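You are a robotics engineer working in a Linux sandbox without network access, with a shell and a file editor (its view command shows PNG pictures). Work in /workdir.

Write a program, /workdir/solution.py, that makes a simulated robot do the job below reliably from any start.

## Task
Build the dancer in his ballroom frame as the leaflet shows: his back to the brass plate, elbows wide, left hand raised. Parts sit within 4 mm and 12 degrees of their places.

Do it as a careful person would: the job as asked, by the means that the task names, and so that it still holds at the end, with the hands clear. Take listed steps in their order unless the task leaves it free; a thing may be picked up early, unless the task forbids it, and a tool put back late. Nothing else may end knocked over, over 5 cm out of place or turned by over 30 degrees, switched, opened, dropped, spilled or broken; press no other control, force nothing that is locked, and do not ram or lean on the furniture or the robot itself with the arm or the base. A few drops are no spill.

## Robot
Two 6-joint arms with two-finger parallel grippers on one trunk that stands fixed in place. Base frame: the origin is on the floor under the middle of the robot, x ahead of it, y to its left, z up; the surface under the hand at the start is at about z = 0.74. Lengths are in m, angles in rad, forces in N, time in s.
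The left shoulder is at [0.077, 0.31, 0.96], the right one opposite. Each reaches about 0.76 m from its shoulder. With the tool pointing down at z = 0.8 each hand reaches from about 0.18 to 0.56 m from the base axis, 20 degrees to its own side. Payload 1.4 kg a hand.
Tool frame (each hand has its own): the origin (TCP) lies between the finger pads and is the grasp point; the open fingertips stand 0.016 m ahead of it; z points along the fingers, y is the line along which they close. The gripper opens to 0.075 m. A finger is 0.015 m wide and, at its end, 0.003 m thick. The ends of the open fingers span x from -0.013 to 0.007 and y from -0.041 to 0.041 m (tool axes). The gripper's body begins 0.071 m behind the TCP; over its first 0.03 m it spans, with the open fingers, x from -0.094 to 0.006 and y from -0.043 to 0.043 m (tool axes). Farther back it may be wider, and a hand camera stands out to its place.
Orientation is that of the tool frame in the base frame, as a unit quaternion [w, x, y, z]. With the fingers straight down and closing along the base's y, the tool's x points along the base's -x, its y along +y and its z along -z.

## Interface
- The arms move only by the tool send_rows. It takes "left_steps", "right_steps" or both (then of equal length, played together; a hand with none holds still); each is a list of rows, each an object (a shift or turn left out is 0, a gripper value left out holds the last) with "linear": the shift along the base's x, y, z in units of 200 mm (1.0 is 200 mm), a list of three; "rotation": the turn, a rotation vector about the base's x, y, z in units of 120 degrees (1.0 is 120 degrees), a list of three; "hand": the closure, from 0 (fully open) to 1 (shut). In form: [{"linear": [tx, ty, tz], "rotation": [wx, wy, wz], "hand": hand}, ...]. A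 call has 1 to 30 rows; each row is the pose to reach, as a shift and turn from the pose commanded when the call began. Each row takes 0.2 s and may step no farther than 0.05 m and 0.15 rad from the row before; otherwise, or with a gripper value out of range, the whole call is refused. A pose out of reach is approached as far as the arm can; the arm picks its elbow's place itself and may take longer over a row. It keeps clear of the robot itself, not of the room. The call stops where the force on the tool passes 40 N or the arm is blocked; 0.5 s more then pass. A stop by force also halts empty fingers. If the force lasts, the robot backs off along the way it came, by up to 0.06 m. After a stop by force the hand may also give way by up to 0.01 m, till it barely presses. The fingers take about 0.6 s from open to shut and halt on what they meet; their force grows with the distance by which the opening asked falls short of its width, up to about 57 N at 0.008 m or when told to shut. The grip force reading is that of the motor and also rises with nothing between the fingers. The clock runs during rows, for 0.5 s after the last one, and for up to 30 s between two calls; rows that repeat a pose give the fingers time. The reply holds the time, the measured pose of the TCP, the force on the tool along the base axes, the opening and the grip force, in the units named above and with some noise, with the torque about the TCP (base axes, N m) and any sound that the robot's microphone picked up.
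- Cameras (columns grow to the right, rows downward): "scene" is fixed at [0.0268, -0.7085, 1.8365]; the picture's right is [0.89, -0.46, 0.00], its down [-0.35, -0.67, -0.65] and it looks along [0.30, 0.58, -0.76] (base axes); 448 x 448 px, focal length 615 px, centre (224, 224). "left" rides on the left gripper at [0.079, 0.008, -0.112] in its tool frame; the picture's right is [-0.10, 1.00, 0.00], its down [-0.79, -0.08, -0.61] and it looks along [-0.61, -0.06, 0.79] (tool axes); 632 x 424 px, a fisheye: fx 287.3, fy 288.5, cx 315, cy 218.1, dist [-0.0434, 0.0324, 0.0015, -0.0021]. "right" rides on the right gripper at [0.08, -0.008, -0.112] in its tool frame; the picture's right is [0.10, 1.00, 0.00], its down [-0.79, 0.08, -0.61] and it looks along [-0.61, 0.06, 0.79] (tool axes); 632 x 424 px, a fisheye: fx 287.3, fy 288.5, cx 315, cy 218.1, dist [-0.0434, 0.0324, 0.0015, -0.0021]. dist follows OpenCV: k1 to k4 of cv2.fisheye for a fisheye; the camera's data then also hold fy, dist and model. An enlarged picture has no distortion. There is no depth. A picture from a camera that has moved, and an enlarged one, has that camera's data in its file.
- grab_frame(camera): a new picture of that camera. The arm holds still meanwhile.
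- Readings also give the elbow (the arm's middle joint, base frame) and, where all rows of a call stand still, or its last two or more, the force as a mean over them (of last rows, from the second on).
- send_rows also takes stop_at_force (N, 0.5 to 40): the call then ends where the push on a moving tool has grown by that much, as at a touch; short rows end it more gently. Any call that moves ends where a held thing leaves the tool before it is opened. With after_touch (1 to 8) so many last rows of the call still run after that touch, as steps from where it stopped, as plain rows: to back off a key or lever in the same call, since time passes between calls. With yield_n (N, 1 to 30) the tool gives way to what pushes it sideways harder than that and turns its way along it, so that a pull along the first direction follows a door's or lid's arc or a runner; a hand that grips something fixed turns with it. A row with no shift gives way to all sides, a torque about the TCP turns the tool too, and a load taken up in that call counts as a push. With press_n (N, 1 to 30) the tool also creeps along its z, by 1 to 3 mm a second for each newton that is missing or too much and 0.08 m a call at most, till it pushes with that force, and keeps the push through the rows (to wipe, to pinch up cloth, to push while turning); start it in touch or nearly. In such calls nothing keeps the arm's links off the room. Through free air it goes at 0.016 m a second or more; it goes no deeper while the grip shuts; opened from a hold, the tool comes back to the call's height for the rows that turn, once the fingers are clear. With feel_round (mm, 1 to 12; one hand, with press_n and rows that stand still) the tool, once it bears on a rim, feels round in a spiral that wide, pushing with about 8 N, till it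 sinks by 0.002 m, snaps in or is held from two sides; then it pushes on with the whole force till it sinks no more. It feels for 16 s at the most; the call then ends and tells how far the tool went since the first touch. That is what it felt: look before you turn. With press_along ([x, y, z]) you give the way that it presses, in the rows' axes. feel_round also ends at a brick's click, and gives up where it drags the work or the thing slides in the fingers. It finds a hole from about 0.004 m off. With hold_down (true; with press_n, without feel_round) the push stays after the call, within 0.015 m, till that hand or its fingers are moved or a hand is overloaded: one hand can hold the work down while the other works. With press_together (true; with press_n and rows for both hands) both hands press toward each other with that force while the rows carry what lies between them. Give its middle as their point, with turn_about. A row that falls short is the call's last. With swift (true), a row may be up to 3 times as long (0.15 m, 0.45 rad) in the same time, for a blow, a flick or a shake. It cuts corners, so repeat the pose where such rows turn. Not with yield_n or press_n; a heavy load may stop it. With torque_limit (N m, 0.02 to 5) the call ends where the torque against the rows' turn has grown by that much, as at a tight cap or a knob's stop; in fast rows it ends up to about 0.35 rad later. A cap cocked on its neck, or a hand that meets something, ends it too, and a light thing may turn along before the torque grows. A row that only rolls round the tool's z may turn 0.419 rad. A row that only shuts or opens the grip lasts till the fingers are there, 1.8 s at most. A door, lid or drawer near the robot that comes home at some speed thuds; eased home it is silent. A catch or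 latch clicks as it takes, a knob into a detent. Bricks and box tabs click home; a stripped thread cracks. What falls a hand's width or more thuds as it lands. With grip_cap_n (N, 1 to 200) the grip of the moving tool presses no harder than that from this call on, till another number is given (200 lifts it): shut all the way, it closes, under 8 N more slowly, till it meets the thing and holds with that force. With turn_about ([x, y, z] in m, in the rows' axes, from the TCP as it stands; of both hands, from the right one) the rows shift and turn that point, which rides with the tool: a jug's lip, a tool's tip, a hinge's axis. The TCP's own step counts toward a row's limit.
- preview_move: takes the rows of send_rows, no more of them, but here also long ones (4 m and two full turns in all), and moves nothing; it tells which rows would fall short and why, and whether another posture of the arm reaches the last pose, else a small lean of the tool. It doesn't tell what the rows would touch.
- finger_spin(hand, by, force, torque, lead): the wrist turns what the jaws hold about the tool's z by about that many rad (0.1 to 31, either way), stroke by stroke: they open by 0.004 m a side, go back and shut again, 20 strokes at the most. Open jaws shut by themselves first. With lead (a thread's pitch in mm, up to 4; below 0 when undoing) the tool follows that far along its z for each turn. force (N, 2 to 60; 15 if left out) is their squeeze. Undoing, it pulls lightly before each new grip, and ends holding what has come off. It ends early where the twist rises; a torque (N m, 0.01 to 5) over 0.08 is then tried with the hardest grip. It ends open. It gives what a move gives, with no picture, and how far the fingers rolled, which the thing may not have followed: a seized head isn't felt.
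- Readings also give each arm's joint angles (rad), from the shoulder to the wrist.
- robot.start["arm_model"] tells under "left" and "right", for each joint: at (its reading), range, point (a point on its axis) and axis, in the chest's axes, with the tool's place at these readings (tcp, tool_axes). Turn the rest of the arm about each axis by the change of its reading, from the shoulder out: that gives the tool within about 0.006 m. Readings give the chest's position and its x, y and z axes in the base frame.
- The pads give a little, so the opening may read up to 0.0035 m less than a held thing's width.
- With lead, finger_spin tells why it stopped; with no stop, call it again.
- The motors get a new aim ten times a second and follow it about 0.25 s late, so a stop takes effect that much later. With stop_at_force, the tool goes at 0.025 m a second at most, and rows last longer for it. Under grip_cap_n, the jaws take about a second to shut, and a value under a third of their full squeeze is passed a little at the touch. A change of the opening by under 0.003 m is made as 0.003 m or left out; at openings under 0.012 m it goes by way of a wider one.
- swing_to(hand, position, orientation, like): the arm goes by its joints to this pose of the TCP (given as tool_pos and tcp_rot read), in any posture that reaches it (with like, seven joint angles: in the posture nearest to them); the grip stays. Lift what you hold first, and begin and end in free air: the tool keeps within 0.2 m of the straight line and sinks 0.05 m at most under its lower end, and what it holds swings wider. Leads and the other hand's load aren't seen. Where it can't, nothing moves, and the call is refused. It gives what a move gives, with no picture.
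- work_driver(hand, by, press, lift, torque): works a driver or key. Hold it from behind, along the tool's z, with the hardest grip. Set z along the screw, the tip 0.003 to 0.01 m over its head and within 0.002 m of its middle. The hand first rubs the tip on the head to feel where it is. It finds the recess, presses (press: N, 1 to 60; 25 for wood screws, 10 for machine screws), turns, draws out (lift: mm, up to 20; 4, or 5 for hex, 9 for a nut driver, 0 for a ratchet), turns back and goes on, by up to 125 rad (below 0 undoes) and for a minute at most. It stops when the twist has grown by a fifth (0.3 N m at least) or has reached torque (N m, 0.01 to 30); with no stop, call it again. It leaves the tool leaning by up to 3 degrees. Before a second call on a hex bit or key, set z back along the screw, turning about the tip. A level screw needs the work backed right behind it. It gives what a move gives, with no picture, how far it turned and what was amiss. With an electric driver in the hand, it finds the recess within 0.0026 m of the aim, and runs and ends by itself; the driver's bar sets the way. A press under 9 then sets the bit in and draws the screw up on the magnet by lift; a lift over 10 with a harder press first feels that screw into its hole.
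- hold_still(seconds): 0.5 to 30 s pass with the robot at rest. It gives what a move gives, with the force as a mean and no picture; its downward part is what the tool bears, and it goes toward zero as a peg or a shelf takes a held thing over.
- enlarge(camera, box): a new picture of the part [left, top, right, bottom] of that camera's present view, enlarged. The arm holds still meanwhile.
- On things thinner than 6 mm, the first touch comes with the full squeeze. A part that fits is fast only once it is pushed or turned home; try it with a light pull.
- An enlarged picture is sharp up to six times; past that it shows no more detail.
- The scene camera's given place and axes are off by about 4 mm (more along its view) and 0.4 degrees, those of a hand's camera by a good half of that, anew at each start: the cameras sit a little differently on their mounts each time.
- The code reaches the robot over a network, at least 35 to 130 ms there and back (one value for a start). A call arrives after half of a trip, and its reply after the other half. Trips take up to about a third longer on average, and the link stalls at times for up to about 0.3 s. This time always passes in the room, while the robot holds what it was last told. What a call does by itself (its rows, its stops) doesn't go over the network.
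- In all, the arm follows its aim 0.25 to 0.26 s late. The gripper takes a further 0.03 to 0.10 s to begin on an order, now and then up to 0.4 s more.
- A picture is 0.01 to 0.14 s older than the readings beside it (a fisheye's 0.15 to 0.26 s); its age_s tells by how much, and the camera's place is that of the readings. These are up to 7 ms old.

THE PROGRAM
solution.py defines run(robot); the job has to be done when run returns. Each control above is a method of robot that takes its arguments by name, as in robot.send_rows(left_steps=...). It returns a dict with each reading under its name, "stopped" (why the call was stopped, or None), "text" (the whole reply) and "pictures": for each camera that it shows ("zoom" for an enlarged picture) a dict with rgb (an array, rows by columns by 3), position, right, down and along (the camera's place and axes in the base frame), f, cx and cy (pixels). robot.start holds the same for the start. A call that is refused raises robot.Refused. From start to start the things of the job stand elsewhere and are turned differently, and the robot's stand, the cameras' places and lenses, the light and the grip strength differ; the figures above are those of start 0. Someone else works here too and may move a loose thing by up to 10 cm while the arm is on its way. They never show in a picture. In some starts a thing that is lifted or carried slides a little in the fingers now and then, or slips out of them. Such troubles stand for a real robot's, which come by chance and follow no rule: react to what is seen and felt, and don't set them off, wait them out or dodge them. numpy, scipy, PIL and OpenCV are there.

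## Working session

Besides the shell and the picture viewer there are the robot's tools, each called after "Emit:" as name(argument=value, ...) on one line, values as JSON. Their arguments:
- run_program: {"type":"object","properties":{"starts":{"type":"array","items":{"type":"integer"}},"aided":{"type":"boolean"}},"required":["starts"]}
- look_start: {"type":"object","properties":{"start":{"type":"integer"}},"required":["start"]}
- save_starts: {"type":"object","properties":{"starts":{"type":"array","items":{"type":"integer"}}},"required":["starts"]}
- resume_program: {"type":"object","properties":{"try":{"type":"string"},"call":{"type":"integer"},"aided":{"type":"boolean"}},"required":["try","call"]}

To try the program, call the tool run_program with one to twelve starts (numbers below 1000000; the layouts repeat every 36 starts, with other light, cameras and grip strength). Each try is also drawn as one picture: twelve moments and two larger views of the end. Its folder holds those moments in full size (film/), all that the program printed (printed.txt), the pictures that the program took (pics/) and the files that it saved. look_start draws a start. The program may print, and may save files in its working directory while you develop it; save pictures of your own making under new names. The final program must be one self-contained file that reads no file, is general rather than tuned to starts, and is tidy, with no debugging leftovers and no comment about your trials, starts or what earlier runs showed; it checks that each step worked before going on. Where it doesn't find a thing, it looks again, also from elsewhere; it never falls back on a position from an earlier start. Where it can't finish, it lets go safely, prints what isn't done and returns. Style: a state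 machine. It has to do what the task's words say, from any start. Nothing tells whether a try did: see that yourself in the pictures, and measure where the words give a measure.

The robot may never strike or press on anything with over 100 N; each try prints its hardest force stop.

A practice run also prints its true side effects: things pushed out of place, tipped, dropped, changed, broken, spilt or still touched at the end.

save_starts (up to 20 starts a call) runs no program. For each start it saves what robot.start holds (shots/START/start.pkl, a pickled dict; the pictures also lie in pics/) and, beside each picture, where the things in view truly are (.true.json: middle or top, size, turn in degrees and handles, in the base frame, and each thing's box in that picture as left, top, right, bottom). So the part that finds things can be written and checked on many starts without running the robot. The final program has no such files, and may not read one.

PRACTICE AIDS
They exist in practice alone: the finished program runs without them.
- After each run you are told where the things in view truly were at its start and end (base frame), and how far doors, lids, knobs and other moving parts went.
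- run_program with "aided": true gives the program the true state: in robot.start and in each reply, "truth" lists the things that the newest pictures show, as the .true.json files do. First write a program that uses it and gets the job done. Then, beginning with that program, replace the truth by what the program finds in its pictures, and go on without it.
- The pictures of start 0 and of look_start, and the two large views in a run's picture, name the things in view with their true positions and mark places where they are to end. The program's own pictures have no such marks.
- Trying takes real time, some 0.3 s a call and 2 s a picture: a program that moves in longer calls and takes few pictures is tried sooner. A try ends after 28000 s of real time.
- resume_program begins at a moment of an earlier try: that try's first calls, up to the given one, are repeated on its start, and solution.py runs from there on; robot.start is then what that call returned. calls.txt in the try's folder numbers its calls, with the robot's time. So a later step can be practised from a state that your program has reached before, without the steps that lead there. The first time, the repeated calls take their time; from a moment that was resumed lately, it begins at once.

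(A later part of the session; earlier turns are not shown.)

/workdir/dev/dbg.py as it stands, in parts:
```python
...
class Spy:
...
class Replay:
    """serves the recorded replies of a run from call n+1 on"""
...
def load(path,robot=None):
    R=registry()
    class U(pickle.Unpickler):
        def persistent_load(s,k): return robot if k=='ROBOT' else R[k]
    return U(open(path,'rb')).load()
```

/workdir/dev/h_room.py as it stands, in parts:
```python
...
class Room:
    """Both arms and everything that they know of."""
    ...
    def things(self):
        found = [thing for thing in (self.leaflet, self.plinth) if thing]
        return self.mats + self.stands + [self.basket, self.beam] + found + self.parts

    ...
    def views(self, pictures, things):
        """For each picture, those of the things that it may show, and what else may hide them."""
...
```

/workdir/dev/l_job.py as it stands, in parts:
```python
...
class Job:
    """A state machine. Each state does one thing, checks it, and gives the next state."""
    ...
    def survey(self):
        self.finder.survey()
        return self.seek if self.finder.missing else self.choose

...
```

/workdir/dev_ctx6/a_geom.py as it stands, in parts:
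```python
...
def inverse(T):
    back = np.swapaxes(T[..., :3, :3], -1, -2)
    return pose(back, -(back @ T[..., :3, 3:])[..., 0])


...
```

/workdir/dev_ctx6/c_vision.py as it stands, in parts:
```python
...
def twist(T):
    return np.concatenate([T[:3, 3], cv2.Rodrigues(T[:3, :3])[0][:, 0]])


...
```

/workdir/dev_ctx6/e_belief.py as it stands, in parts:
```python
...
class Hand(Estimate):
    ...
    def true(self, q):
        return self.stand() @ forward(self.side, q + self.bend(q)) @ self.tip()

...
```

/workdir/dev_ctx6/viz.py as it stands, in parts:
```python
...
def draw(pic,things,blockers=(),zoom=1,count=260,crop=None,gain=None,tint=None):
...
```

```bash
cd /workdir/dev; cat c_vision.py
```

```text
from b_shape import *


# ---------------------------------------------------------------- pictures

def hidden(points, eye, things):
    """Which points the things (shape and pose) cover from the eye."""
    rays = unit(points - eye)
    covered = np.zeros(len(points), bool)
    for shape, T in things:
        to_middle = apply(T, shape.middle) - eye
        test = ~covered & (to_middle @ to_middle - (rays @ to_middle).clip(0) ** 2 < shape.radius ** 2)
        if test.any():
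            back = inverse(T)
            covered[test] = shape.hides(apply(back, points[test]), apply(back, eye))
    return covered


class Picture:
    """One camera picture. Its chain of nodes gives the camera's pose in the room."""

    def __init__(self, data, chain=None):
        self.rgb = np.ascontiguousarray(data['rgb'])
        self.size = np.array(self.rgb.shape[1::-1])
        self.focal = np.array([data['f'], data.get('fy', data['f'])])
        self.centre = np.array([data['cx'], data['cy']]) - 0.5
        self.fisheye = np.array(data['dist']) if data.get('model') == 'fisheye' else None
        axes = np.array([data['right'], data['down'], data['along']]).T
        self.read = pose(Rotation.from_matrix(axes).as_matrix(), data['position'])
        self.chain = chain or [Node(self.read)]
        self.blockers, self.grey = [], np.zeros(3, np.float32)
        self.open = self.bare = None
        self.axis = self.rays(self.size / 2)
        self.cone = np.arccos(self.rays(self.size * np.array([[0, 0], [0, 1], [1, 0], [1, 1]])) @ self.axis).max()

    @property
    def pose(self):
        return chained(self.chain)

    def freeze(self, anchor):
        """Keeps the camera and the hands where they are now, as seen from a node, whatever the robot does next."""
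        back = inverse(anchor.pose)
        self.chain = anchor.chain + [Node(back @ self.pose), self.chain[-1]]
        self.blockers = [(shape, anchor.chain + [Node(back @ chained(chain))]) for shape, chain in self.blockers]
        return self

    def stretch(self, angle):
        k, sq = self.fisheye, angle ** 2
        return 1 + sq * (k[0] + sq * (k[1] + sq * (k[2] + sq * k[3])))

    def pixels(self, points):
        """Pixels of points given in the camera's axes."""
        flat, depth = points[..., :2], points[..., 2:]
        if self.fisheye is None:
            return flat / np.maximum(depth, 1e-4) * self.focal + self.centre
        radius = np.linalg.norm(flat, axis=-1, keepdims=True) + 1e-9
        angle = np.minimum(np.arctan2(radius, depth), 1.5)
        return flat / radius * angle * self.stretch(angle) * self.focal + self.centre

    def rays(self, pixels):
        """Directions of pixels in the camera's axes."""
        flat = (pixels - self.centre) / self.focal
        radius = np.linalg.norm(flat, axis=-1, keepdims=True) + 1e-9
        angle = np.arctan(radius) if self.fisheye is None else radius / self.stretch(radius / self.stretch(radius))
        return np.concatenate([flat / radius * np.sin(angle), np.cos(angle)], -1)

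    def project(self, points):
        return self.pixels(apply(inverse(self.pose), points))

    def contains(self, pixels, border=2):
        inside = ((pixels > border) & (pixels < self.size - 1 - border)).all(-1)
        if self.fisheye is not None:
            inside &= np.linalg.norm(pixels - self.centre, axis=-1) < 300
        return inside

    def may_show(self, shape, T):
        middle = apply(inverse(self.pose) @ T, shape.middle)
        distance = np.linalg.norm(middle)
        return distance < shape.radius or np.arccos(middle @ self.axis / distance) < self.cone + np.arcsin(shape.radius / distance)

    def scale(self, points):
        """Pixels per metre at points given in the camera's axes."""
        return self.focal[0] / (points[..., 2].clip(0.02) if self.fisheye is None else np.linalg.norm(points, axis=-1))

    @functools.lru_cache(maxsize=6)
    def levels(self):
        """Log brightness and two log colour ratios, in full size and halved up to four times."""
        logs = np.log(cv2.GaussianBlur(self.rgb.astype(np.float32), (0, 0), 0.7) + 10)
        levels = [cv2.transform(logs, np.array([[1 / 3, 1 / 3, 1 / 3], [1, -1, 0], [0, -1, 1]], np.float32))]
        for _ in range(4):
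            levels.append(cv2.pyrDown(levels[-1]))
        return levels

    def sample(self, pixels, level=0):
        places = (pixels.reshape(pixels.shape[0], -1, 2) / 2 ** level).astype(np.float32)
        values = cv2.remap(self.levels()[level], places, None, cv2.INTER_LINEAR, borderMode=cv2.BORDER_REPLICATE)
        return values.reshape(pixels.shape[:-1] + (3,)) - self.grey

    def hidden(self, points, things=(), but=None):
        """Which points are covered by the things or by the hands, but for the one shape that ends in this node."""
        hands = [(shape, chained(chain)) for shape, chain in self.blockers if chain[-1] is not but]
        return hidden(points, self.pose[:3, 3], list(things) + hands)

    def explain(self, things, height):
        """Notes which pixels are left open by the hands and by the things, and gives where they meet a level."""
        camera = self.pose
        column, row = np.meshgrid(*[np.arange(1.5, n, 4) for n in self.size])
        rays = self.rays(np.stack([column, row], -1)) @ camera[:3, :3].T
        points = camera[:3, 3] + rays * ((height - camera[2, 3]) / rays[..., 2:].clip(max=-0.05))
        covered = self.hidden(points.reshape(-1, 3), things).reshape(row.shape)
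        self.open = ndimage.binary_erosion((rays[..., 2] < -0.05) & ~covered, border_value=1)
        return points

    def open_at(self, pixels):
        column, row = np.moveaxis((pixels.clip(0, self.size - 5) / 4).astype(int), -1, 0)
        return self.contains(pixels) & self.open[row, column]


# Each paint against the table's grey: log brightness and the two log colour ratios, then how widely they scatter.
PAINTS = np.array([[-0.1, 0, 0.04, 0.45, 0.09, 0.09], [-0.8, 0, 0.01, 0.5, 0.1, 0.1], [0.55, 0, 0, 0.4, 0.09, 0.09],
                   [0.1, 0.2, -0.31, 0.6, 0.09, 0.12], [-0.15, 0.9, -0.08, 0.6, 0.25, 0.15], [-0.27, -0.34, -0.04, 0.4, 0.13, 0.12],
                   [-0.28, 0.3, -0.13, 0.45, 0.11, 0.1], [0, 0, 0, 1.5, 0.2, 0.25], [0.1, 0.2, -0.7, 0.6, 0.15, 0.25],
                   [0.5, 0.03, -0.05, 0.28, 0.1, 0.1], [0.1, -0.22, 0.22, 0.6, 0.15, 0.15]], np.float32)


def looks_like(values, colours, leeway=(1, 1, 1)):
    """How well sampled values match the paints, from 0 to 1."""
    paint = PAINTS[colours]
    away = ((values - paint[..., :3]) / (paint[..., 3:] * np.float32(leeway))) ** 2
    return 1 / (1 + (away.sum(-1) / 2) ** 2)


# ---------------------------------------------------------------- fitting shapes to pictures

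class Node:
    """A pose. With a spread (m and rad, own axes, or a covariance) a fit may move it from where it is expected."""

    def __init__(self, T, spread=None):
        self.T = T.copy()
        self.expect(spread)

    def expect(self, spread, T=None):
        self.prior = (self.T if T is None else T).copy()
        self.weight = None
        if spread is not None:
            spread = np.asarray(spread, float)
            self.weight = np.linalg.inv(spread) if spread.ndim == 2 else np.diag(np.repeat(spread, 6 // len(spread)) ** -2.)
        return self

    def offset(self):
        return twist(inverse(self.prior) @ self.T)


def twist(T):
    return np.concatenate([T[:3, 3], cv2.Rodrigues(T[:3, :3])[0][:, 0]])


def untwist(vector):
    return pose(turn(vector[3:]), vector[:3])


def chained(chain):
    T = chain[0].T
    for node in chain[1:]:
        T = T @ node.T
    return T


class Trace:
    """The edges that a picture shows near the contour of one shape."""
    STEPS = 14

    def __init__(self, picture, shape, chain, others, reach, count):
        self.picture, self.shape, self.chain = picture, shape, chain
        T = chained(chain)
        seen = inverse(picture.pose) @ T
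        extent = min(shape.radius, np.linalg.norm(apply(seen, shape.middle)) * picture.cone * 0.8)
        self.spacing = max(0.6 * MM, 8 * extent / count)
        found = shape.contour(inverse(seen)[:3, 3], self.spacing)
        points = apply(seen, found['points'])
        keep = picture.contains(picture.pixels(points), 4) & (points[:, 2] > 0.02)
        if keep.any():
            clear = found['points'][keep] + found['across'][keep] * 0.5 * MM
            keep[keep] = ~picture.hidden(apply(T, clear), others, chain[-1])
        self.found = found = {name: values[keep] for name, values in found.items()}
        self.count = int(keep.sum())
        if self.count:
            self.search(points[keep], found['along'] @ seen[:3, :3].T, found['across'] @ seen[:3, :3].T, reach)

    def search(self, points, along, across, reach):
        """Keeps the three best edges across each contour point, as planes through the camera."""
        picture, kinds = self.picture, self.found['kinds']
        scale = picture.scale(points)
        self.pixel = 1 / np.median(scale)
        self.step = step = max(reach / (self.STEPS - 3), 0.7 * self.pixel)
        level = int(np.clip(np.log2(step / self.pixel) + 0.3, 0, 4))
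        base = picture.pixels(points)
        per_across = picture.pixels(points + across * step) - base
        per_along = picture.pixels(points + along * max(step, 1.5 * self.pixel)) - base
        places = base[:, None, None] + np.arange(-self.STEPS, self.STEPS + 1)[:, None, None] * per_across[:, None, None] \
            + np.arange(-2, 3)[:, None] * per_along[:, None, None] * 0.8
        samples = picture.sample(places, level)
        values = samples.mean(2)
        slope = (values[:, 2:] - values[:, :-2]) * [1, 1.3, 1.3]
        strength = np.linalg.norm(slope, axis=-1)
        left, middle, right = strength[:, :-2], strength[:, 1:-1], strength[:, 2:]
        sharp = (middle - 0.6 * ndimage.minimum_filter1d(middle, 7, axis=1)).clip(0)
        floor = 0.02 + 1.5 * np.percentile(strength, 35)
        worth = sharp ** 2 / (sharp ** 2 + floor ** 2) * (1 + sharp.clip(max=1)) * (middle >= left) * (middle > right)
        inner = looks_like(values[:, :-4], self.found['colours'][:, None], (3, 1.5, 1.5))
        brighter = slope[:, 1:-1, 0] > 0
        worth *= np.where((kinds == HOLE)[:, None], 0.15 + 0.85 * brighter, 0.15 + 0.85 * inner)
        worth *= picture.contains(places[:, 2:-2, 2])
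        best = np.argsort(-worth, 1)[:, :3]
        left, middle, right, self.worth = (np.take_along_axis(v, best, 1) for v in (left, middle, right, worth))
        fine = ((left - right) / np.minimum(2 * (left - 2 * middle + right), -1e-9)).clip(-0.5, 0.5)
        offsets = (best - self.STEPS + 2 + fine) * step
        self.planes = unit(cross(points[:, None] + across[:, None] * offsets[..., None], along[:, None]))
        self.planes *= np.sign(np.sum(self.planes * across[:, None], -1))[..., None]

    def match(self, width):
        """Contour points in the room, the normals of their edges' planes, their misses, and their weights."""
        camera = self.picture.pose
        points = apply(chained(self.chain), self.found['points'])
        planes = self.planes @ camera[:3, :3].T
        misses = np.einsum('nkj,nj->nk', planes, points - camera[:3, 3])
        chance = self.worth * np.exp(-0.5 * (misses / width) ** 2)
        weights = chance / (chance.sum(1, keepdims=True) + 0.12)
        total = weights.sum(1) + 1e-9
        return points, np.einsum('nk,nkj->nj', weights, planes) / total[:, None], (weights * misses).sum(1) / total, total

    def support(self):
        """For each contour point, how surely an edge lies right on it."""
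        if not self.count:
            return np.zeros(0)
        misses = np.einsum('nkj,nj->nk', self.planes, apply(inverse(self.picture.pose) @ chained(self.chain), self.found['points']))
        return (self.worth.clip(max=1) ** 1.5 * np.exp(-0.5 * (misses / (0.4 * MM + 0.6 * self.pixel)) ** 2)).max(1)


def ladder(reach, finest=1.3 * MM):
    """Search distances from coarse to fine."""
    return np.geomspace(reach, finest, max(int(np.log2(reach / finest) + 1.7), 2))


class Fit:
    """Moves the free nodes until the shapes' contours lie on the pictures' edges.

    views: for each picture, the things (shape, chain) to fit and the things that only hide them.
    tied: further free nodes, and the inverse of their joint covariance.
    """

    def __init__(self, views, reaches, count=160, tied=((), np.zeros((0, 0)))):
        chains = [chain for picture, things, _ in views for chain in [picture.chain] + [c for _, c in things]]
        own = {id(node): node for chain in chains for node in chain if node.weight is not None}
        self.nodes = list(tied[0]) + list(own.values())
        self.slot = {id(node): slice(6 * k, 6 * k + 6) for k, node in enumerate(self.nodes)}
        self.H = self.weight = block_diag(tied[1], *[node.weight for node in own.values()])
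        for reach in reaches:
            self.traces = []
            for picture, things, blockers in views:
                placed = [(shape, chained(chain)) for shape, chain in list(things) + list(blockers)]
                self.traces += [Trace(picture, shape, chain, placed[:k] + placed[k + 1:], reach, count)
                                for k, (shape, chain) in enumerate(things)]
            for share in (0.6, 0.45, 0.33, 0.25) if self.nodes else ():
                self.step(reach * share)

    def offsets(self):
        return np.concatenate([node.offset() for node in self.nodes])

    def levers(self, trace, points, normals):
        """How each free node moves a trace's points along the normals, as seen from its camera."""
        rows = np.zeros((len(points), len(self.weight)))
        for sign, chain in ((1, trace.chain), (-1, trace.picture.chain)):
            T = np.eye(4)
            for node in chain:
                T = T @ node.T
                if id(node) in self.slot:
                    shift, arm = normals @ T[:3, :3], (points - T[:3, 3]) @ T[:3, :3]
                    rows[:, self.slot[id(node)]] += sign * np.hstack([shift, cross(arm, shift)])
        return rows

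    def equations(self, width):
        H, g = self.weight.copy(), self.weight @ self.offsets()
        for trace in self.traces:
            if trace.count:
                spread = max(width, 0.8 * trace.step)
                points, normals, misses, weights = trace.match(spread)
                rows = self.levers(trace, points, normals)
                weights = weights * min(1, 30 / trace.count) / ((0.35 * MM) ** 2 + spread ** 2)
                H += rows.T @ (rows * weights[:, None])
                g += rows.T @ (weights * misses)
        return H, g

    def step(self, width):
        self.H, g = self.equations(width)
        change = -np.linalg.solve(self.H, g)
        for node in self.nodes:
            node.T = node.T @ untwist(change[self.slot[id(node)]])

    def undo(self):
        for node in self.nodes:
            node.T = node.prior

    def covariance(self, node):
        s = self.slot[id(node)]
        return np.linalg.inv(self.H)[s, s]

    def support(self, node=None):
        """The share of the contour (of the thing that ends in this node) that lies on edges, and its point count."""
        found = [t.support() for t in self.traces if node is None or t.chain[-1] is node]
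        found = np.concatenate(found) if found else []
        return (float(np.mean(found)) if len(found) else 0.0), len(found)
```

View /workdir/pics/t.png

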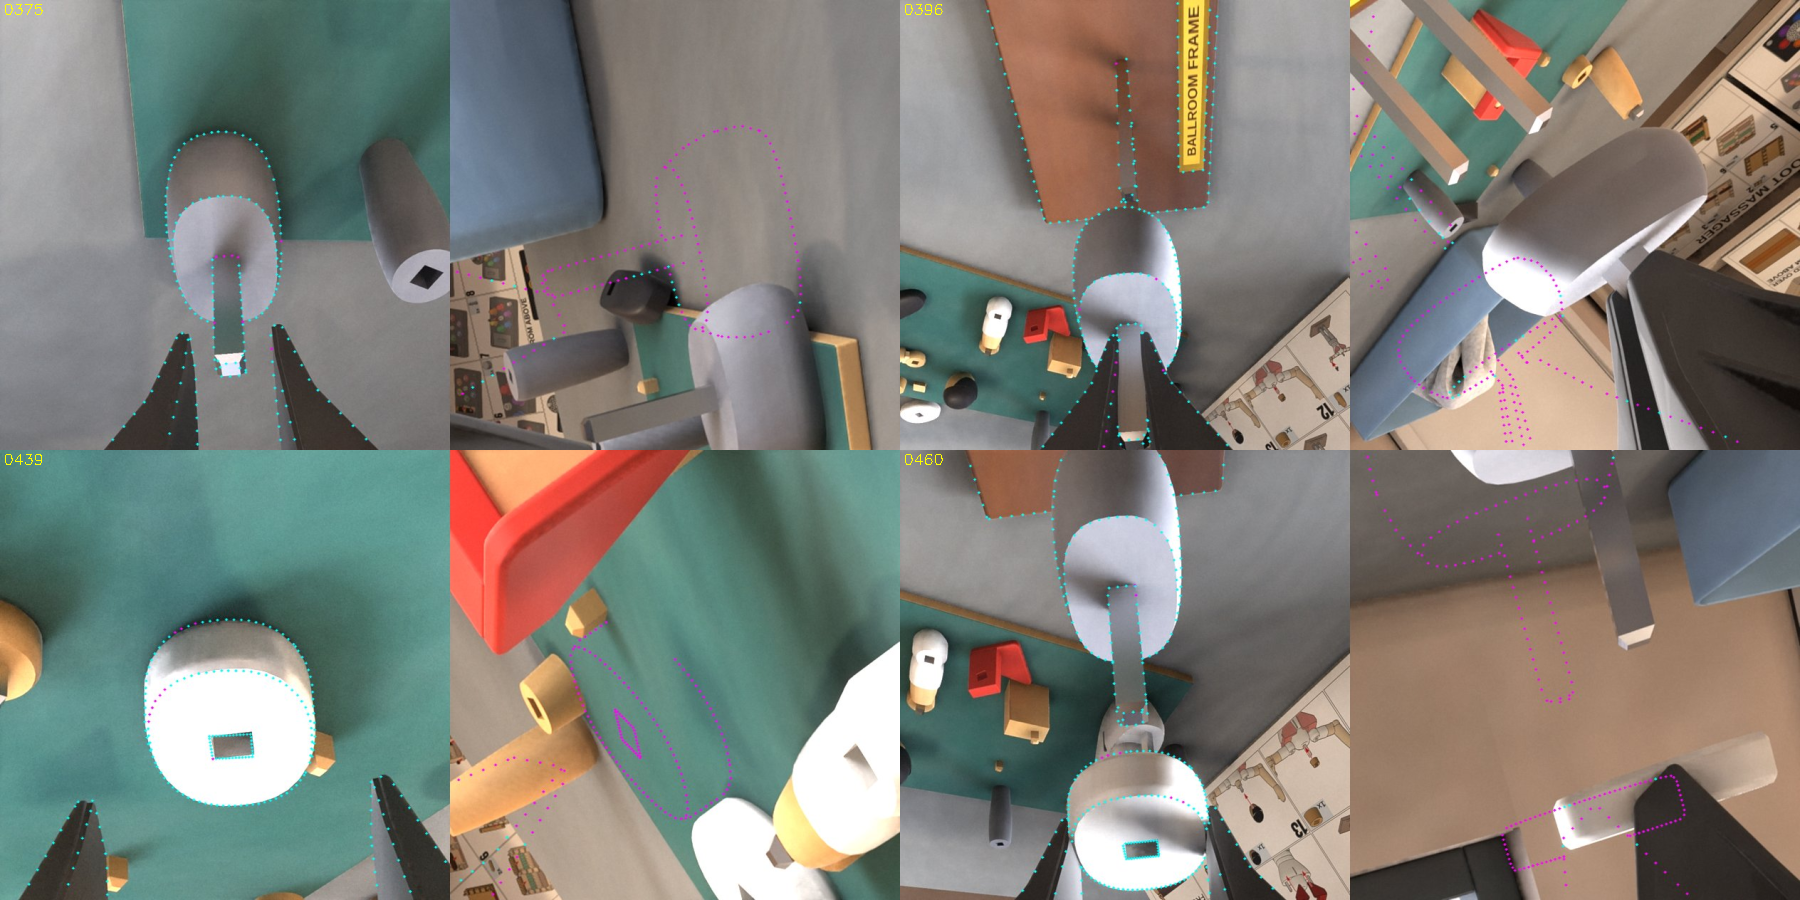

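```bash
cd /workdir/dev; cat e_belief.py; cat > t17.py <<'E'
import os
os.environ['OMP_NUM_THREADS']=os.environ['OPENBLAS_NUM_THREADS']='1'
import sys,time
from l_job import *
import dbg,drive,viz
np.set_printoptions(precision=1,suppress=True,linewidth=200)
run=sys.argv[1];last=int(sys.argv[2])
os.chdir('/tmp')
robot=dbg.Spy(dbg.Replay(run))
J=Job(robot)
obs=Room.observe
def observe(room,pictures,things,*a,**k):
    v=obs(room,pictures,things,*a,**k)
    if things[0].kind!='finger':
        print(robot.n,' '.join(f'{t.kind[:6]}:{s:.2f}' for t,s in v.items() if s is not None),'|',*[twist(inverse(a.read)@a.tool)*1000 for a in room.arms],room.table.T[:2,3]*1000,*[twist(m.T)[[0,1,5]]*1000 for m in room.mats])
    if things[0].kind=='mat':
        for k,(p,th,bl) in enumerate(room.views(pictures,things)): cv2.imwrite(f'/tmp/s{robot.n}_{k}.jpg',viz.draw(p,th,bl,count=150)[...,::-1])
    if robot.n>last: sys.exit()
    return v
Room.observe=observe
J.survey()
E
python t17.py 030_start12 100 | cut -c1-220
```

```text
from d_parts import *


# ---------------------------------------------------------------- what the robot believes

class Estimate(Node):
    """A pose whose uncertainty the belief keeps, in the room or on a carrier (table, plinth or hand)."""
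    carrier = None

    @property
    def chain(self):
        return (self.carrier.chain if self.carrier else []) + [self]

    @property
    def pose(self):
        return chained(self.chain)

    def sensitivity(self):
        return np.eye(6)

    def correct(self, change):
        self.T = self.T @ untwist(change)


class Hand(Estimate):
    """Where a tool truly is. It differs from the reading by an offset and a sag in each joint, by a fixed twist,
    by a small twist that holds only near the present posture, and by a twist of the arm's base."""
    SPREAD = np.array([.012, .02, .02, .045, .045, .045] + [.05] * 5 + [.004] * 6 + [.001] * 3 + [.004] * 3
                      + [.007, .004, .004, .008, .02, .001])
    LOCAL = slice(17, 23)

    def __init__(self, side):
        super().__init__(np.eye(4))
        self.side, self.errors, self.q = side, np.zeros(len(self.SPREAD)), np.zeros(6)

    def loads(self, q):
        """The lever (m) with which the weight of the arm bends each joint."""
        frames = links(self.side, q)
        weight_at = (frames[6] @ [-0.04, 0, -0.12, 1])[..., :3]
        return np.stack([np.sum(cross(EZ, weight_at - frames[j][..., :3, 3]) * frames[j][..., :3, JOINT_AXES[j]], -1)
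                         for j in range(6)], -1)

    def bend(self, q):
        return self.errors[:6] + np.append(0, self.errors[6:11]) * self.loads(q)

    def tip(self):
        return untwist(self.errors[11:17] + self.errors[self.LOCAL])

    def stand(self):
        base = pose(position=BASE[self.side])
        return base @ untwist(self.errors[23:]) @ inverse(base)

    def true(self, q):
        return self.stand() @ forward(self.side, q + self.bend(q)) @ self.tip()

    def joints(self, T, rough=False):
        """The joint readings at which the tool truly has these poses."""
        q = solve_joints(self.side, inverse(self.stand()) @ T @ inverse(self.tip()))
        if rough:
            return q - self.bend(self.q)
        return q - self.bend(q - self.bend(q - self.bend(q)))

    def sensitivity(self):
        back = np.kron(np.eye(2), self.T[:3, :3].T)
        by_joint = back @ jacobian(self.side, self.q + self.bend(self.q), self.T[:3, 3])
        by_base = np.eye(6)
        by_base[:3, 3:] = cross(np.eye(3), self.T[:3, 3] - BASE[self.side]).T
        return np.hstack([by_joint, (by_joint * self.loads(self.q))[:, 1:], np.eye(6), np.eye(6), back @ by_base])

    def correct(self, change):
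        self.errors += change
        self.T = self.true(self.q)


class Thing(Estimate):
    """A rigid thing."""

    def __init__(self, kind, shape, T, carrier=None):
        super().__init__(T)
        self.kind, self.shape, self.carrier = kind, shape, carrier

    @property
    def middle(self):
        return apply(self.pose, self.shape.middle)

    def put(self, T, carrier):
        """Sets the thing's pose in the room, and lets it ride on a carrier from now on."""
        self.T, self.carrier = inverse(carrier.pose) @ T, carrier

    def scatter(self, shift, lift, tilt, yaw, up=EZ):
        """The covariance, in own axes, of a play about the thing's middle: across and along a direction in the room."""
        back = self.pose[:3, :3].T @ frame(up, [0.8, 0.5, 0.33])
        carry = np.block([[back, cross(np.eye(3), self.shape.middle) @ back], [np.zeros((3, 3)), back]])
        return carry * np.square([shift, shift, lift, tilt, tilt, yaw]) @ carry.T


class Belief:
    """A Kalman filter over both hands, both camera mounts and all things."""

    def __init__(self):
        self.slots, self.P = {}, np.zeros((0, 0))

    def restart(self, estimate, covariance):
        """Makes an estimate independent of all others."""
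        if estimate not in self.slots:
            self.slots[estimate] = slice(len(self.P), len(self.P) + len(covariance))
            self.P = block_diag(self.P, covariance)
        s = self.slots[estimate]
        self.P[s] = self.P[:, s] = 0
        self.P[s, s] = covariance

    def loosen(self, estimate, covariance):
        s = self.slots[estimate]
        self.P[s, s] += covariance

    def forget(self, estimate):
        s = self.slots.pop(estimate)
        size = s.stop - s.start
        self.P = np.delete(np.delete(self.P, s, 0), s, 1)
        self.slots = {e: t if t.start < s.start else slice(t.start - size, t.stop - size) for e, t in self.slots.items()}

    def moved(self, hand, q):
        """Takes a new joint reading; the farther the arm went, the less of its local error stays."""
        way = np.abs(q - hand.q).max()
        keep = np.exp(-way / 1.2 - min(20 * way, 0.08))
        s = np.arange(len(self.P))[self.slots[hand]][Hand.LOCAL]
        self.P[s] *= keep
        self.P[:, s] *= keep
        self.P[s, s] += (1 - keep ** 2) * Hand.SPREAD[Hand.LOCAL] ** 2
        hand.errors[Hand.LOCAL] *= keep
        hand.q = q
        hand.T = hand.true(q)

    def relate(self, views):
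        """The estimates that the views depend on, and how their poses follow the filter's state."""
        chains = [chain for picture, things, _ in views for chain in [picture.chain] + [c for _, c in things]]
        nodes = list(dict.fromkeys(node for chain in chains for node in chain if node in self.slots))
        A = np.zeros((6 * len(nodes), len(self.P)))
        for k, node in enumerate(nodes):
            A[6 * k:6 * k + 6, self.slots[node]] = node.sensitivity()
            node.expect(None)
        return nodes, A

    def propose(self, views, reach, count=160, nudges=()):
        """Fits the views. The fit has to be accepted or undone before anything else is done."""
        nodes, A = self.relate(views)
        weight = np.linalg.inv(A @ self.P @ A.T + np.eye(len(A)) * 1e-10)
        for node, T in nudges:
            node.T = T
        fit = Fit(views, ladder(reach), count, (nodes, weight))
        fit.A = A
        return fit

    def accept(self, fit):
        n = len(fit.A)
        gain = self.P @ fit.A.T @ fit.weight[:n, :n]
        change = gain @ fit.offsets()[:n]
        self.P -= gain @ (np.linalg.inv(fit.weight[:n, :n]) - np.linalg.inv(fit.H)[:n, :n]) @ gain.T
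        self.P = (self.P + self.P.T) / 2
        fit.undo()
        for estimate, s in self.slots.items():
            estimate.correct(change[s])
2 mat:0.44 mat:0.61 | [-18.2  -1.2  -0.7  13.3  18.4 -55.5] [ 15.3   0.5  -1.6 -21.4 -47.1 -36.3] [403.  181.5] [ -3.4 261.5  12.8] [   3.4 -261.5   22.1]
2 mat:0.44 mat:0.61 | [-18.6  -1.1  -1.   13.6  19.6 -55.3] [ 15.5   0.5  -1.4 -22.1 -47.9 -36.2] [403.1 181.7] [ -3.3 261.5  12.9] [   3.4 -261.5   22.4]
6 mat:0.54 mat:0.33 stands:0.02 stands:0.00 | [ -6.5   7.1  -1.7  12.6  14.4 -62. ] [ 14.7 -12.1  -6.2 -18.5 -45.1 -28.2] [395.9 181. ] [ -3.6 261.2  14.8] [   3.5 -261.2   22.5]
6 plinth:0.71 | [ -6.5   6.4  -1.3   9.4  10.3 -62.3] [ 14.4 -12.3  -6.1 -17.9 -45.  -28.4] [396.4 180.5] [ -3.7 261.1  14.8] [   3.5 -261.1   22.3]
14 mat:0.40 mat:0.41 stands:0.02 stands:0.01 | [ -9.9   1.1   1.9  22.9   0.5 -57.1] [ 15.2 -12.5  -6.3 -18.4 -44.6 -26.2] [396.  180.1] [ -3.4 261.3  13.3] [   3.2 -261.1   21.2]
20 mat:0.58 mat:0.35 stands:0.02 | [  1.4  10.    3.8   6.3  30.6 -44.7] [ 15.  -12.3  -6.3 -18.4 -44.7 -25.5] [396.5 180.4] [ -3.3 261.3  13.2] [   3.1 -261.2   20.5]
20 plinth:0.78 | [  2.   10.4   2.4   2.2  28.2 -50.7] [ 14.5 -12.7  -6.  -17.8 -44.7 -27.4] [395.5 180.6] [ -2.4 260.9  14.5] [   4.4 -261.7   21.5]
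27 mat:0.43 stands:0.01 | [ -3.5   4.3   1.5  18.6  11.7 -46.9] [ 15.3 -12.9  -6.2 -18.1 -44.6 -24.9] [395.3 180.2] [ -2.  260.9  13.3] [   4.1 -261.7   20.1]
27  | [ -3.5   4.3   1.6  18.3  11.6 -47.1] [ 15.3 -12.9  -6.2 -18.1 -44.6 -24.9] [395.3 180.2] [ -2.  260.9  13.3] [   4.1 -261.7   20.1]
34 mat:0.43 stands:0.04 | [ -8.7  -9.9   3.1  17.3  22.7 -56.5] [ 15.4 -12.8  -6.2 -18.2 -44.6 -24.6] [395.3 180.3] [ -1.9 260.9  13.1] [   4.1 -261.7   19.9]
34 plinth:0.52 | [ -8.8  -9.6   3.1  15.4  22.8 -49.8] [ 16.2 -12.6  -6.5 -19.2 -44.4 -22.4] [395.7 180.6] [ -2.5 260.9  11.5] [   3.  -261.7   19. ]
34 leafle:0.79 | [ -8.5  -9.5   2.9  13.8  23.1 -51.1] [ 15.8 -12.4  -6.5 -19.1 -44.6 -23.5] [396.2 179.5] [ -3.6 262.3  13.9] [   3.1 -260.3   21.4]
40 mat:0.50 mat:0.36 stands:0.02 | [  4.3   9.9  -2.   16.3  16.8 -54.8] [ 16.3 -12.8  -6.5 -19.2 -44.4 -23. ] [396.  179.3] [ -3.5 262.2  13.4] [   2.8 -260.5   20.9]
40 plinth:0.76 | [  4.   10.4  -1.9  12.8  16.7 -56.9] [ 16.2 -12.8  -6.4 -19.  -44.4 -23.6] [395.4 179.4] [ -3.  261.9  13.8] [   3.5 -260.6   21.1]
40 leafle:0.60 | [  3.3  10.9  -1.2  15.8  18.7 -55.1] [ 16.3 -12.7  -6.5 -18.9 -44.6 -23.2] [396.5 179. ] [ -3.7 262.2  12.4] [   2.1 -260.    20.4]
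45 mat:0.51 stands:0.01 | [ -0.9   7.   -0.5  23.3  -3.6 -48.4] [ 16.5 -12.6  -6.5 -19.1 -44.6 -22.4] [396.4 179. ] [ -3.6 262.2  12.4] [   2.2 -259.9   20.3]
45  | [ -1.    7.   -0.5  23.   -4.2 -47.9] [ 16.5 -12.6  -6.6 -19.2 -44.6 -22.1] [396.4 179. ] [ -3.5 262.2  12.1] [   2.1 -260.    20. ]
50 mat:0.57 stands:0.00 | [  8.8   7.1   1.6  20.   14.3 -45.9] [ 16.5 -12.4  -6.6 -19.3 -44.7 -21.6] [396.6 179.1] [ -3.5 262.3  11.7] [   2.  -259.9   19.8]
50 plinth:0.80 | [  8.9   8.4   2.1  20.   14.6 -48.3] [ 16.6 -12.4  -6.6 -19.3 -44.8 -21.4] [396.3 179.3] [ -3.2 262.1  11.9] [   2.3 -260.1   19.7]
50 leafle:0.36 | [  8.9   8.4   2.1  20.   14.6 -48.3] [ 16.6 -12.4  -6.6 -19.3 -44.8 -21.4] [396.3 179.3] [ -3.2 262.1  11.9] [   2.3 -260.1   19.7]
50 leafle:0.42 | [  8.9   8.4   2.1  20.   14.6 -48.3] [ 16.6 -12.4  -6.6 -19.3 -44.8 -21.4] [396.3 179.3] [ -3.2 262.1  11.9] [   2.3 -260.1   19.7]
56 mat:0.53 mat:0.44 stands:0.01 stands:0.01 | [-12.9   0.1  -0.7   1.1  13.6 -57. ] [ 16.1 -11.9  -6.6 -19.1 -45.  -21.7] [396.7 179.6] [ -3.3 262.1  12.2] [   2.4 -259.9   19.8]
56 plinth:0.67 | [-12.    0.1  -0.5   1.4  12.8 -54.4] [ 16.3 -11.8  -6.7 -19.4 -45.1 -21.2] [396.9 179.7] [ -3.5 262.   12.1] [   2.  -259.9   19.4]
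56 leafle:0.89 | [-12.4  -0.1  -0.5  -0.   15.6 -54.9] [ 16.3 -11.9  -6.7 -19.3 -45.1 -21.1] [396.4 179.9] [ -2.9 261.8  11.7] [   2.4 -260.1   19.3]
59 mat:0.58 mat:0.63 stands:0.01 stands:0.01 | [-11.5  11.3  -3.9  -9.3  12.7 -54.7] [ 16.9 -11.4  -7.  -20.1 -45.2 -18.3] [396.9 180.3] [ -3.  261.9  10.8] [   1.8 -260.1   17.3]
59 plinth:0.74 | [-11.2  11.3  -4.1  -6.8  12.3 -54.5] [ 17.  -11.6  -7.  -20.2 -45.1 -18.2] [396.9 180.2] [ -3.1 261.9  10.7] [   1.6 -260.2   17.3]
59  | [-11.3  11.2  -4.1  -7.   12.4 -53.8] [ 17.1 -11.6  -7.  -20.2 -45.1 -18. ] [396.9 180.4] [ -2.9 261.7  10.2] [   1.5 -260.4   16.7]
62 mat:0.57 mat:0.58 stands:0.03 stands:0.01 | [-13.2   3.1   2.   -8.2  13.4 -55.4] [ 17.  -11.4  -7.  -20.2 -45.2 -17.8] [397.  180.5] [ -2.9 261.8  10.4] [   1.6 -260.2   16.6]
62 plinth:0.57 | [-12.3   2.7   2.   -8.1  13.9 -54.3] [ 17.2 -11.3  -7.1 -20.4 -45.2 -17.6] [397.  180.6] [ -3.1 261.7  10.5] [   1.4 -260.3   16.5]
62 leafle:0.75 | [-12.5   2.6   2.1  -9.3  15.6 -54.5] [ 17.1 -11.3  -7.1 -20.5 -45.3 -17.5] [397.1 180.8] [ -3.1 261.6  10.5] [   1.3 -260.4   16.7]
65 mat:0.45 stands:0.01 | [  1.5  -9.3   6.4 -28.    6.3 -59. ] [ 17.4 -11.3  -7.1 -20.6 -45.3 -17.1] [396.9 180.8] [ -3.1 261.6  10.3] [   1.3 -260.4   16.6]
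65  | [  1.5  -9.3   6.4 -27.8   6.3 -58.9] [ 17.4 -11.3  -7.1 -20.6 -45.3 -17.1] [396.9 180.8] [ -3.1 261.6  10.2] [   1.3 -260.4   16.5]
69 mat:0.06 mat:0.28 stands:0.10 | [ -3.6 -10.2   6.6  -7.   27.1 -49.9] [ 23.5 -15.    6.  -14.2 -23.2 -41.8] [394.6 177.8] [ -2.4 261.9   8.6] [   1.1 -260.1   14.7]
69 plinth:0.08 | [ -3.6 -10.2   6.6  -7.   27.1 -49.9] [ 23.5 -15.1   5.9 -14.1 -23.6 -42.6] [394.7 177.8] [ -2.4 261.9   8.6] [   1.1 -260.1   14.7]
69 plinth:0.16 | [ -3.6 -10.2   6.6  -7.   27.1 -49.9] [ 23.5 -15.1   5.9 -14.1 -23.6 -42.6] [394.7 177.8] [ -2.4 261.9   8.6] [   1.1 -260.1   14.7]
69 leafle:0.53 | [ -2.7 -10.6   6.   -8.1  27.2 -51.6] [ 24.9 -15.1   5.7 -14.8 -34.3 -46.3] [394.6 177.2] [ -2.6 261.7   9.1] [   1.2 -260.3   15.2]
77 mat:0.10 mat:0.34 stands:0.14 stands:0.09 | [ -3.2 -11.2   6.3  -6.7  27.1 -49.6] [ 31.5 -16.7   4.6 -25.4 -13.6 -53.2] [394.7 176.6] [ -2.3 261.9   8.4] [   1.1 -260.2   14.5]
77 plinth:0.08 | [ -3.2 -11.2   6.3  -6.7  27.1 -49.6] [ 31.5 -16.7   4.5 -25.3 -13.8 -53.2] [394.8 176.6] [ -2.3 261.9   8.4] [   1.1 -260.2   14.5]
77 plinth:0.29 | [ -3.2 -11.2   6.3  -6.7  27.1 -49.6] [ 31.5 -16.7   4.5 -25.3 -13.8 -53.2] [394.8 176.6] [ -2.3 261.9   8.4] [   1.1 -260.2   14.5]
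77 plinth:0.56 | [ -3.3 -11.6   6.4  -6.3  27.1 -49.1] [ 31.9 -16.4   6.4 -20.  -20.4 -50.6] [394.8 176.4] [ -2.3 261.7   8.4] [   1.1 -260.3   14.3]
77 leafle:0.34 | [ -3.3 -11.6   6.4  -6.3  27.1 -49.1] [ 31.9 -16.4   6.4 -20.  -20.4 -50.6] [394.8 176.4] [ -2.3 261.7   8.4] [   1.1 -260.3   14.3]
77 leafle:0.41 | [ -3.3 -11.6   6.4  -6.3  27.1 -49.1] [ 31.9 -16.4   6.4 -20.  -20.4 -50.6] [394.8 176.4] [ -2.3 261.7   8.4] [   1.1 -260.3   14.3]
84 mat:0.27 stands:0.02 | [ -2.7 -11.9   6.   -7.3  27.2 -50.7] [ 28.  -15.4  -2.9 -25.2 -21.3 -40.2] [395. 176.] [ -2.3 261.6   8.9] [   1.3 -260.4   14.9]
84 leafle:0.97 | [ -3.1 -11.7   6.3  -7.3  27.1 -50.5] [ 27.2 -14.7  -1.9 -23.1 -16.4 -37.3] [395.3 176.4] [ -2.4 261.8   9. ] [   1.2 -260.2   14.9]
90 mat:0.75 stands:0.53 | [ -3.3 -12.    6.4  -7.5  27.1 -50.9] [ 19.3 -22.8 -15.1 -33.7   4.5 -24.1] [395.5 176.1] [ -2.2 262.1   9.4] [   1.7 -259.9   15.2]
90 leafle:0.52 | [ -3.7 -12.1   6.7  -6.9  27.1 -50. ] [ 18.8 -23.3 -17.  -38.3   7.4 -21.1] [395.7 176. ] [ -2.1 262.2   8.8] [   1.5 -259.8   14.6]
96 mat:0.83 mat:0.73 stands:0.41 | [ -5.4 -12.    8.   -6.2  27.  -49. ] [ 12.6 -32.1   4.6 -37.8  -0.6 -40.7] [396.8 177.1] [ -1.8 262.5   8.2] [   1.3 -259.4   13.9]
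96 plinth:0.17 | [ -5.4 -12.    8.   -6.2  27.  -48.9] [ 12.6 -32.1   4.6 -37.9  -0.8 -40.6] [396.8 177.1] [ -1.8 262.5   8.2] [   1.3 -259.4   13.9]
96 plinth:0.63 | [ -5.4 -12.1   8.   -6.2  26.9 -48.9] [ 12.6 -31.9   4.9 -37.4  -0.8 -40.5] [396.8 177. ] [ -1.7 262.6   8. ] [   1.3 -259.2   13.7]
96 leafle:0.57 | [ -5.6 -12.1   8.1  -6.2  26.9 -49. ] [ 12.5 -31.8   5.1 -35.7   0.7 -39.7] [397.1 177.1] [ -1.8 262.6   7.9] [   1.2 -259.1   13.7]
101 mat:0.78 stands:0.48 | [ -5.5 -12.    8.   -6.   26.9 -49. ] [ 12.4 -24.2 -12.4 -50.    0.7 -14.8] [397. 177.] [ -1.8 262.5   7.9] [   1.2 -259.1   13.7]
```

```bash
cd /workdir/dev; python - <<'E'
import cv2,numpy as np
ims=[cv2.imread(f'/tmp/s{n}.jpg') for n in ('2_0','2_1','6_0','20_0','56_0','69_0')]
print([i.shape for i in ims])
ims=[cv2.resize(i,(790,530)) for i in ims]
cv2.imwrite('/workdir/pics/t.png',np.vstack([np.hstack(ims[k:k+2]) for k in (0,2,4)]))
E
python - <<'E'
import json,glob
for f in sorted(glob.glob('/workdir/shots/12/pics/*scene*.true.json')):
    d=json.load(open(f))
    for t in (d if isinstance(d,list) else d.get('things',d)):
        if any(k in str(t.get('name')) for k in ('mat','tray','plinth','basket')): print(t)
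E
```

```text
[(424, 632, 3), (424, 632, 3), (424, 632, 3), (424, 632, 3), (424, 632, 3), (424, 632, 3)]
{'name': 'figure plinth', 'centre': [0.415, 0.2, 0.822], 'size': [0.16, 0.125, 0.164], 'yaw': 119.0, 'tilt': 0, 'foot_top_z': [0.74, 0.904], 'box': [56, 116, 144, 230]}
```

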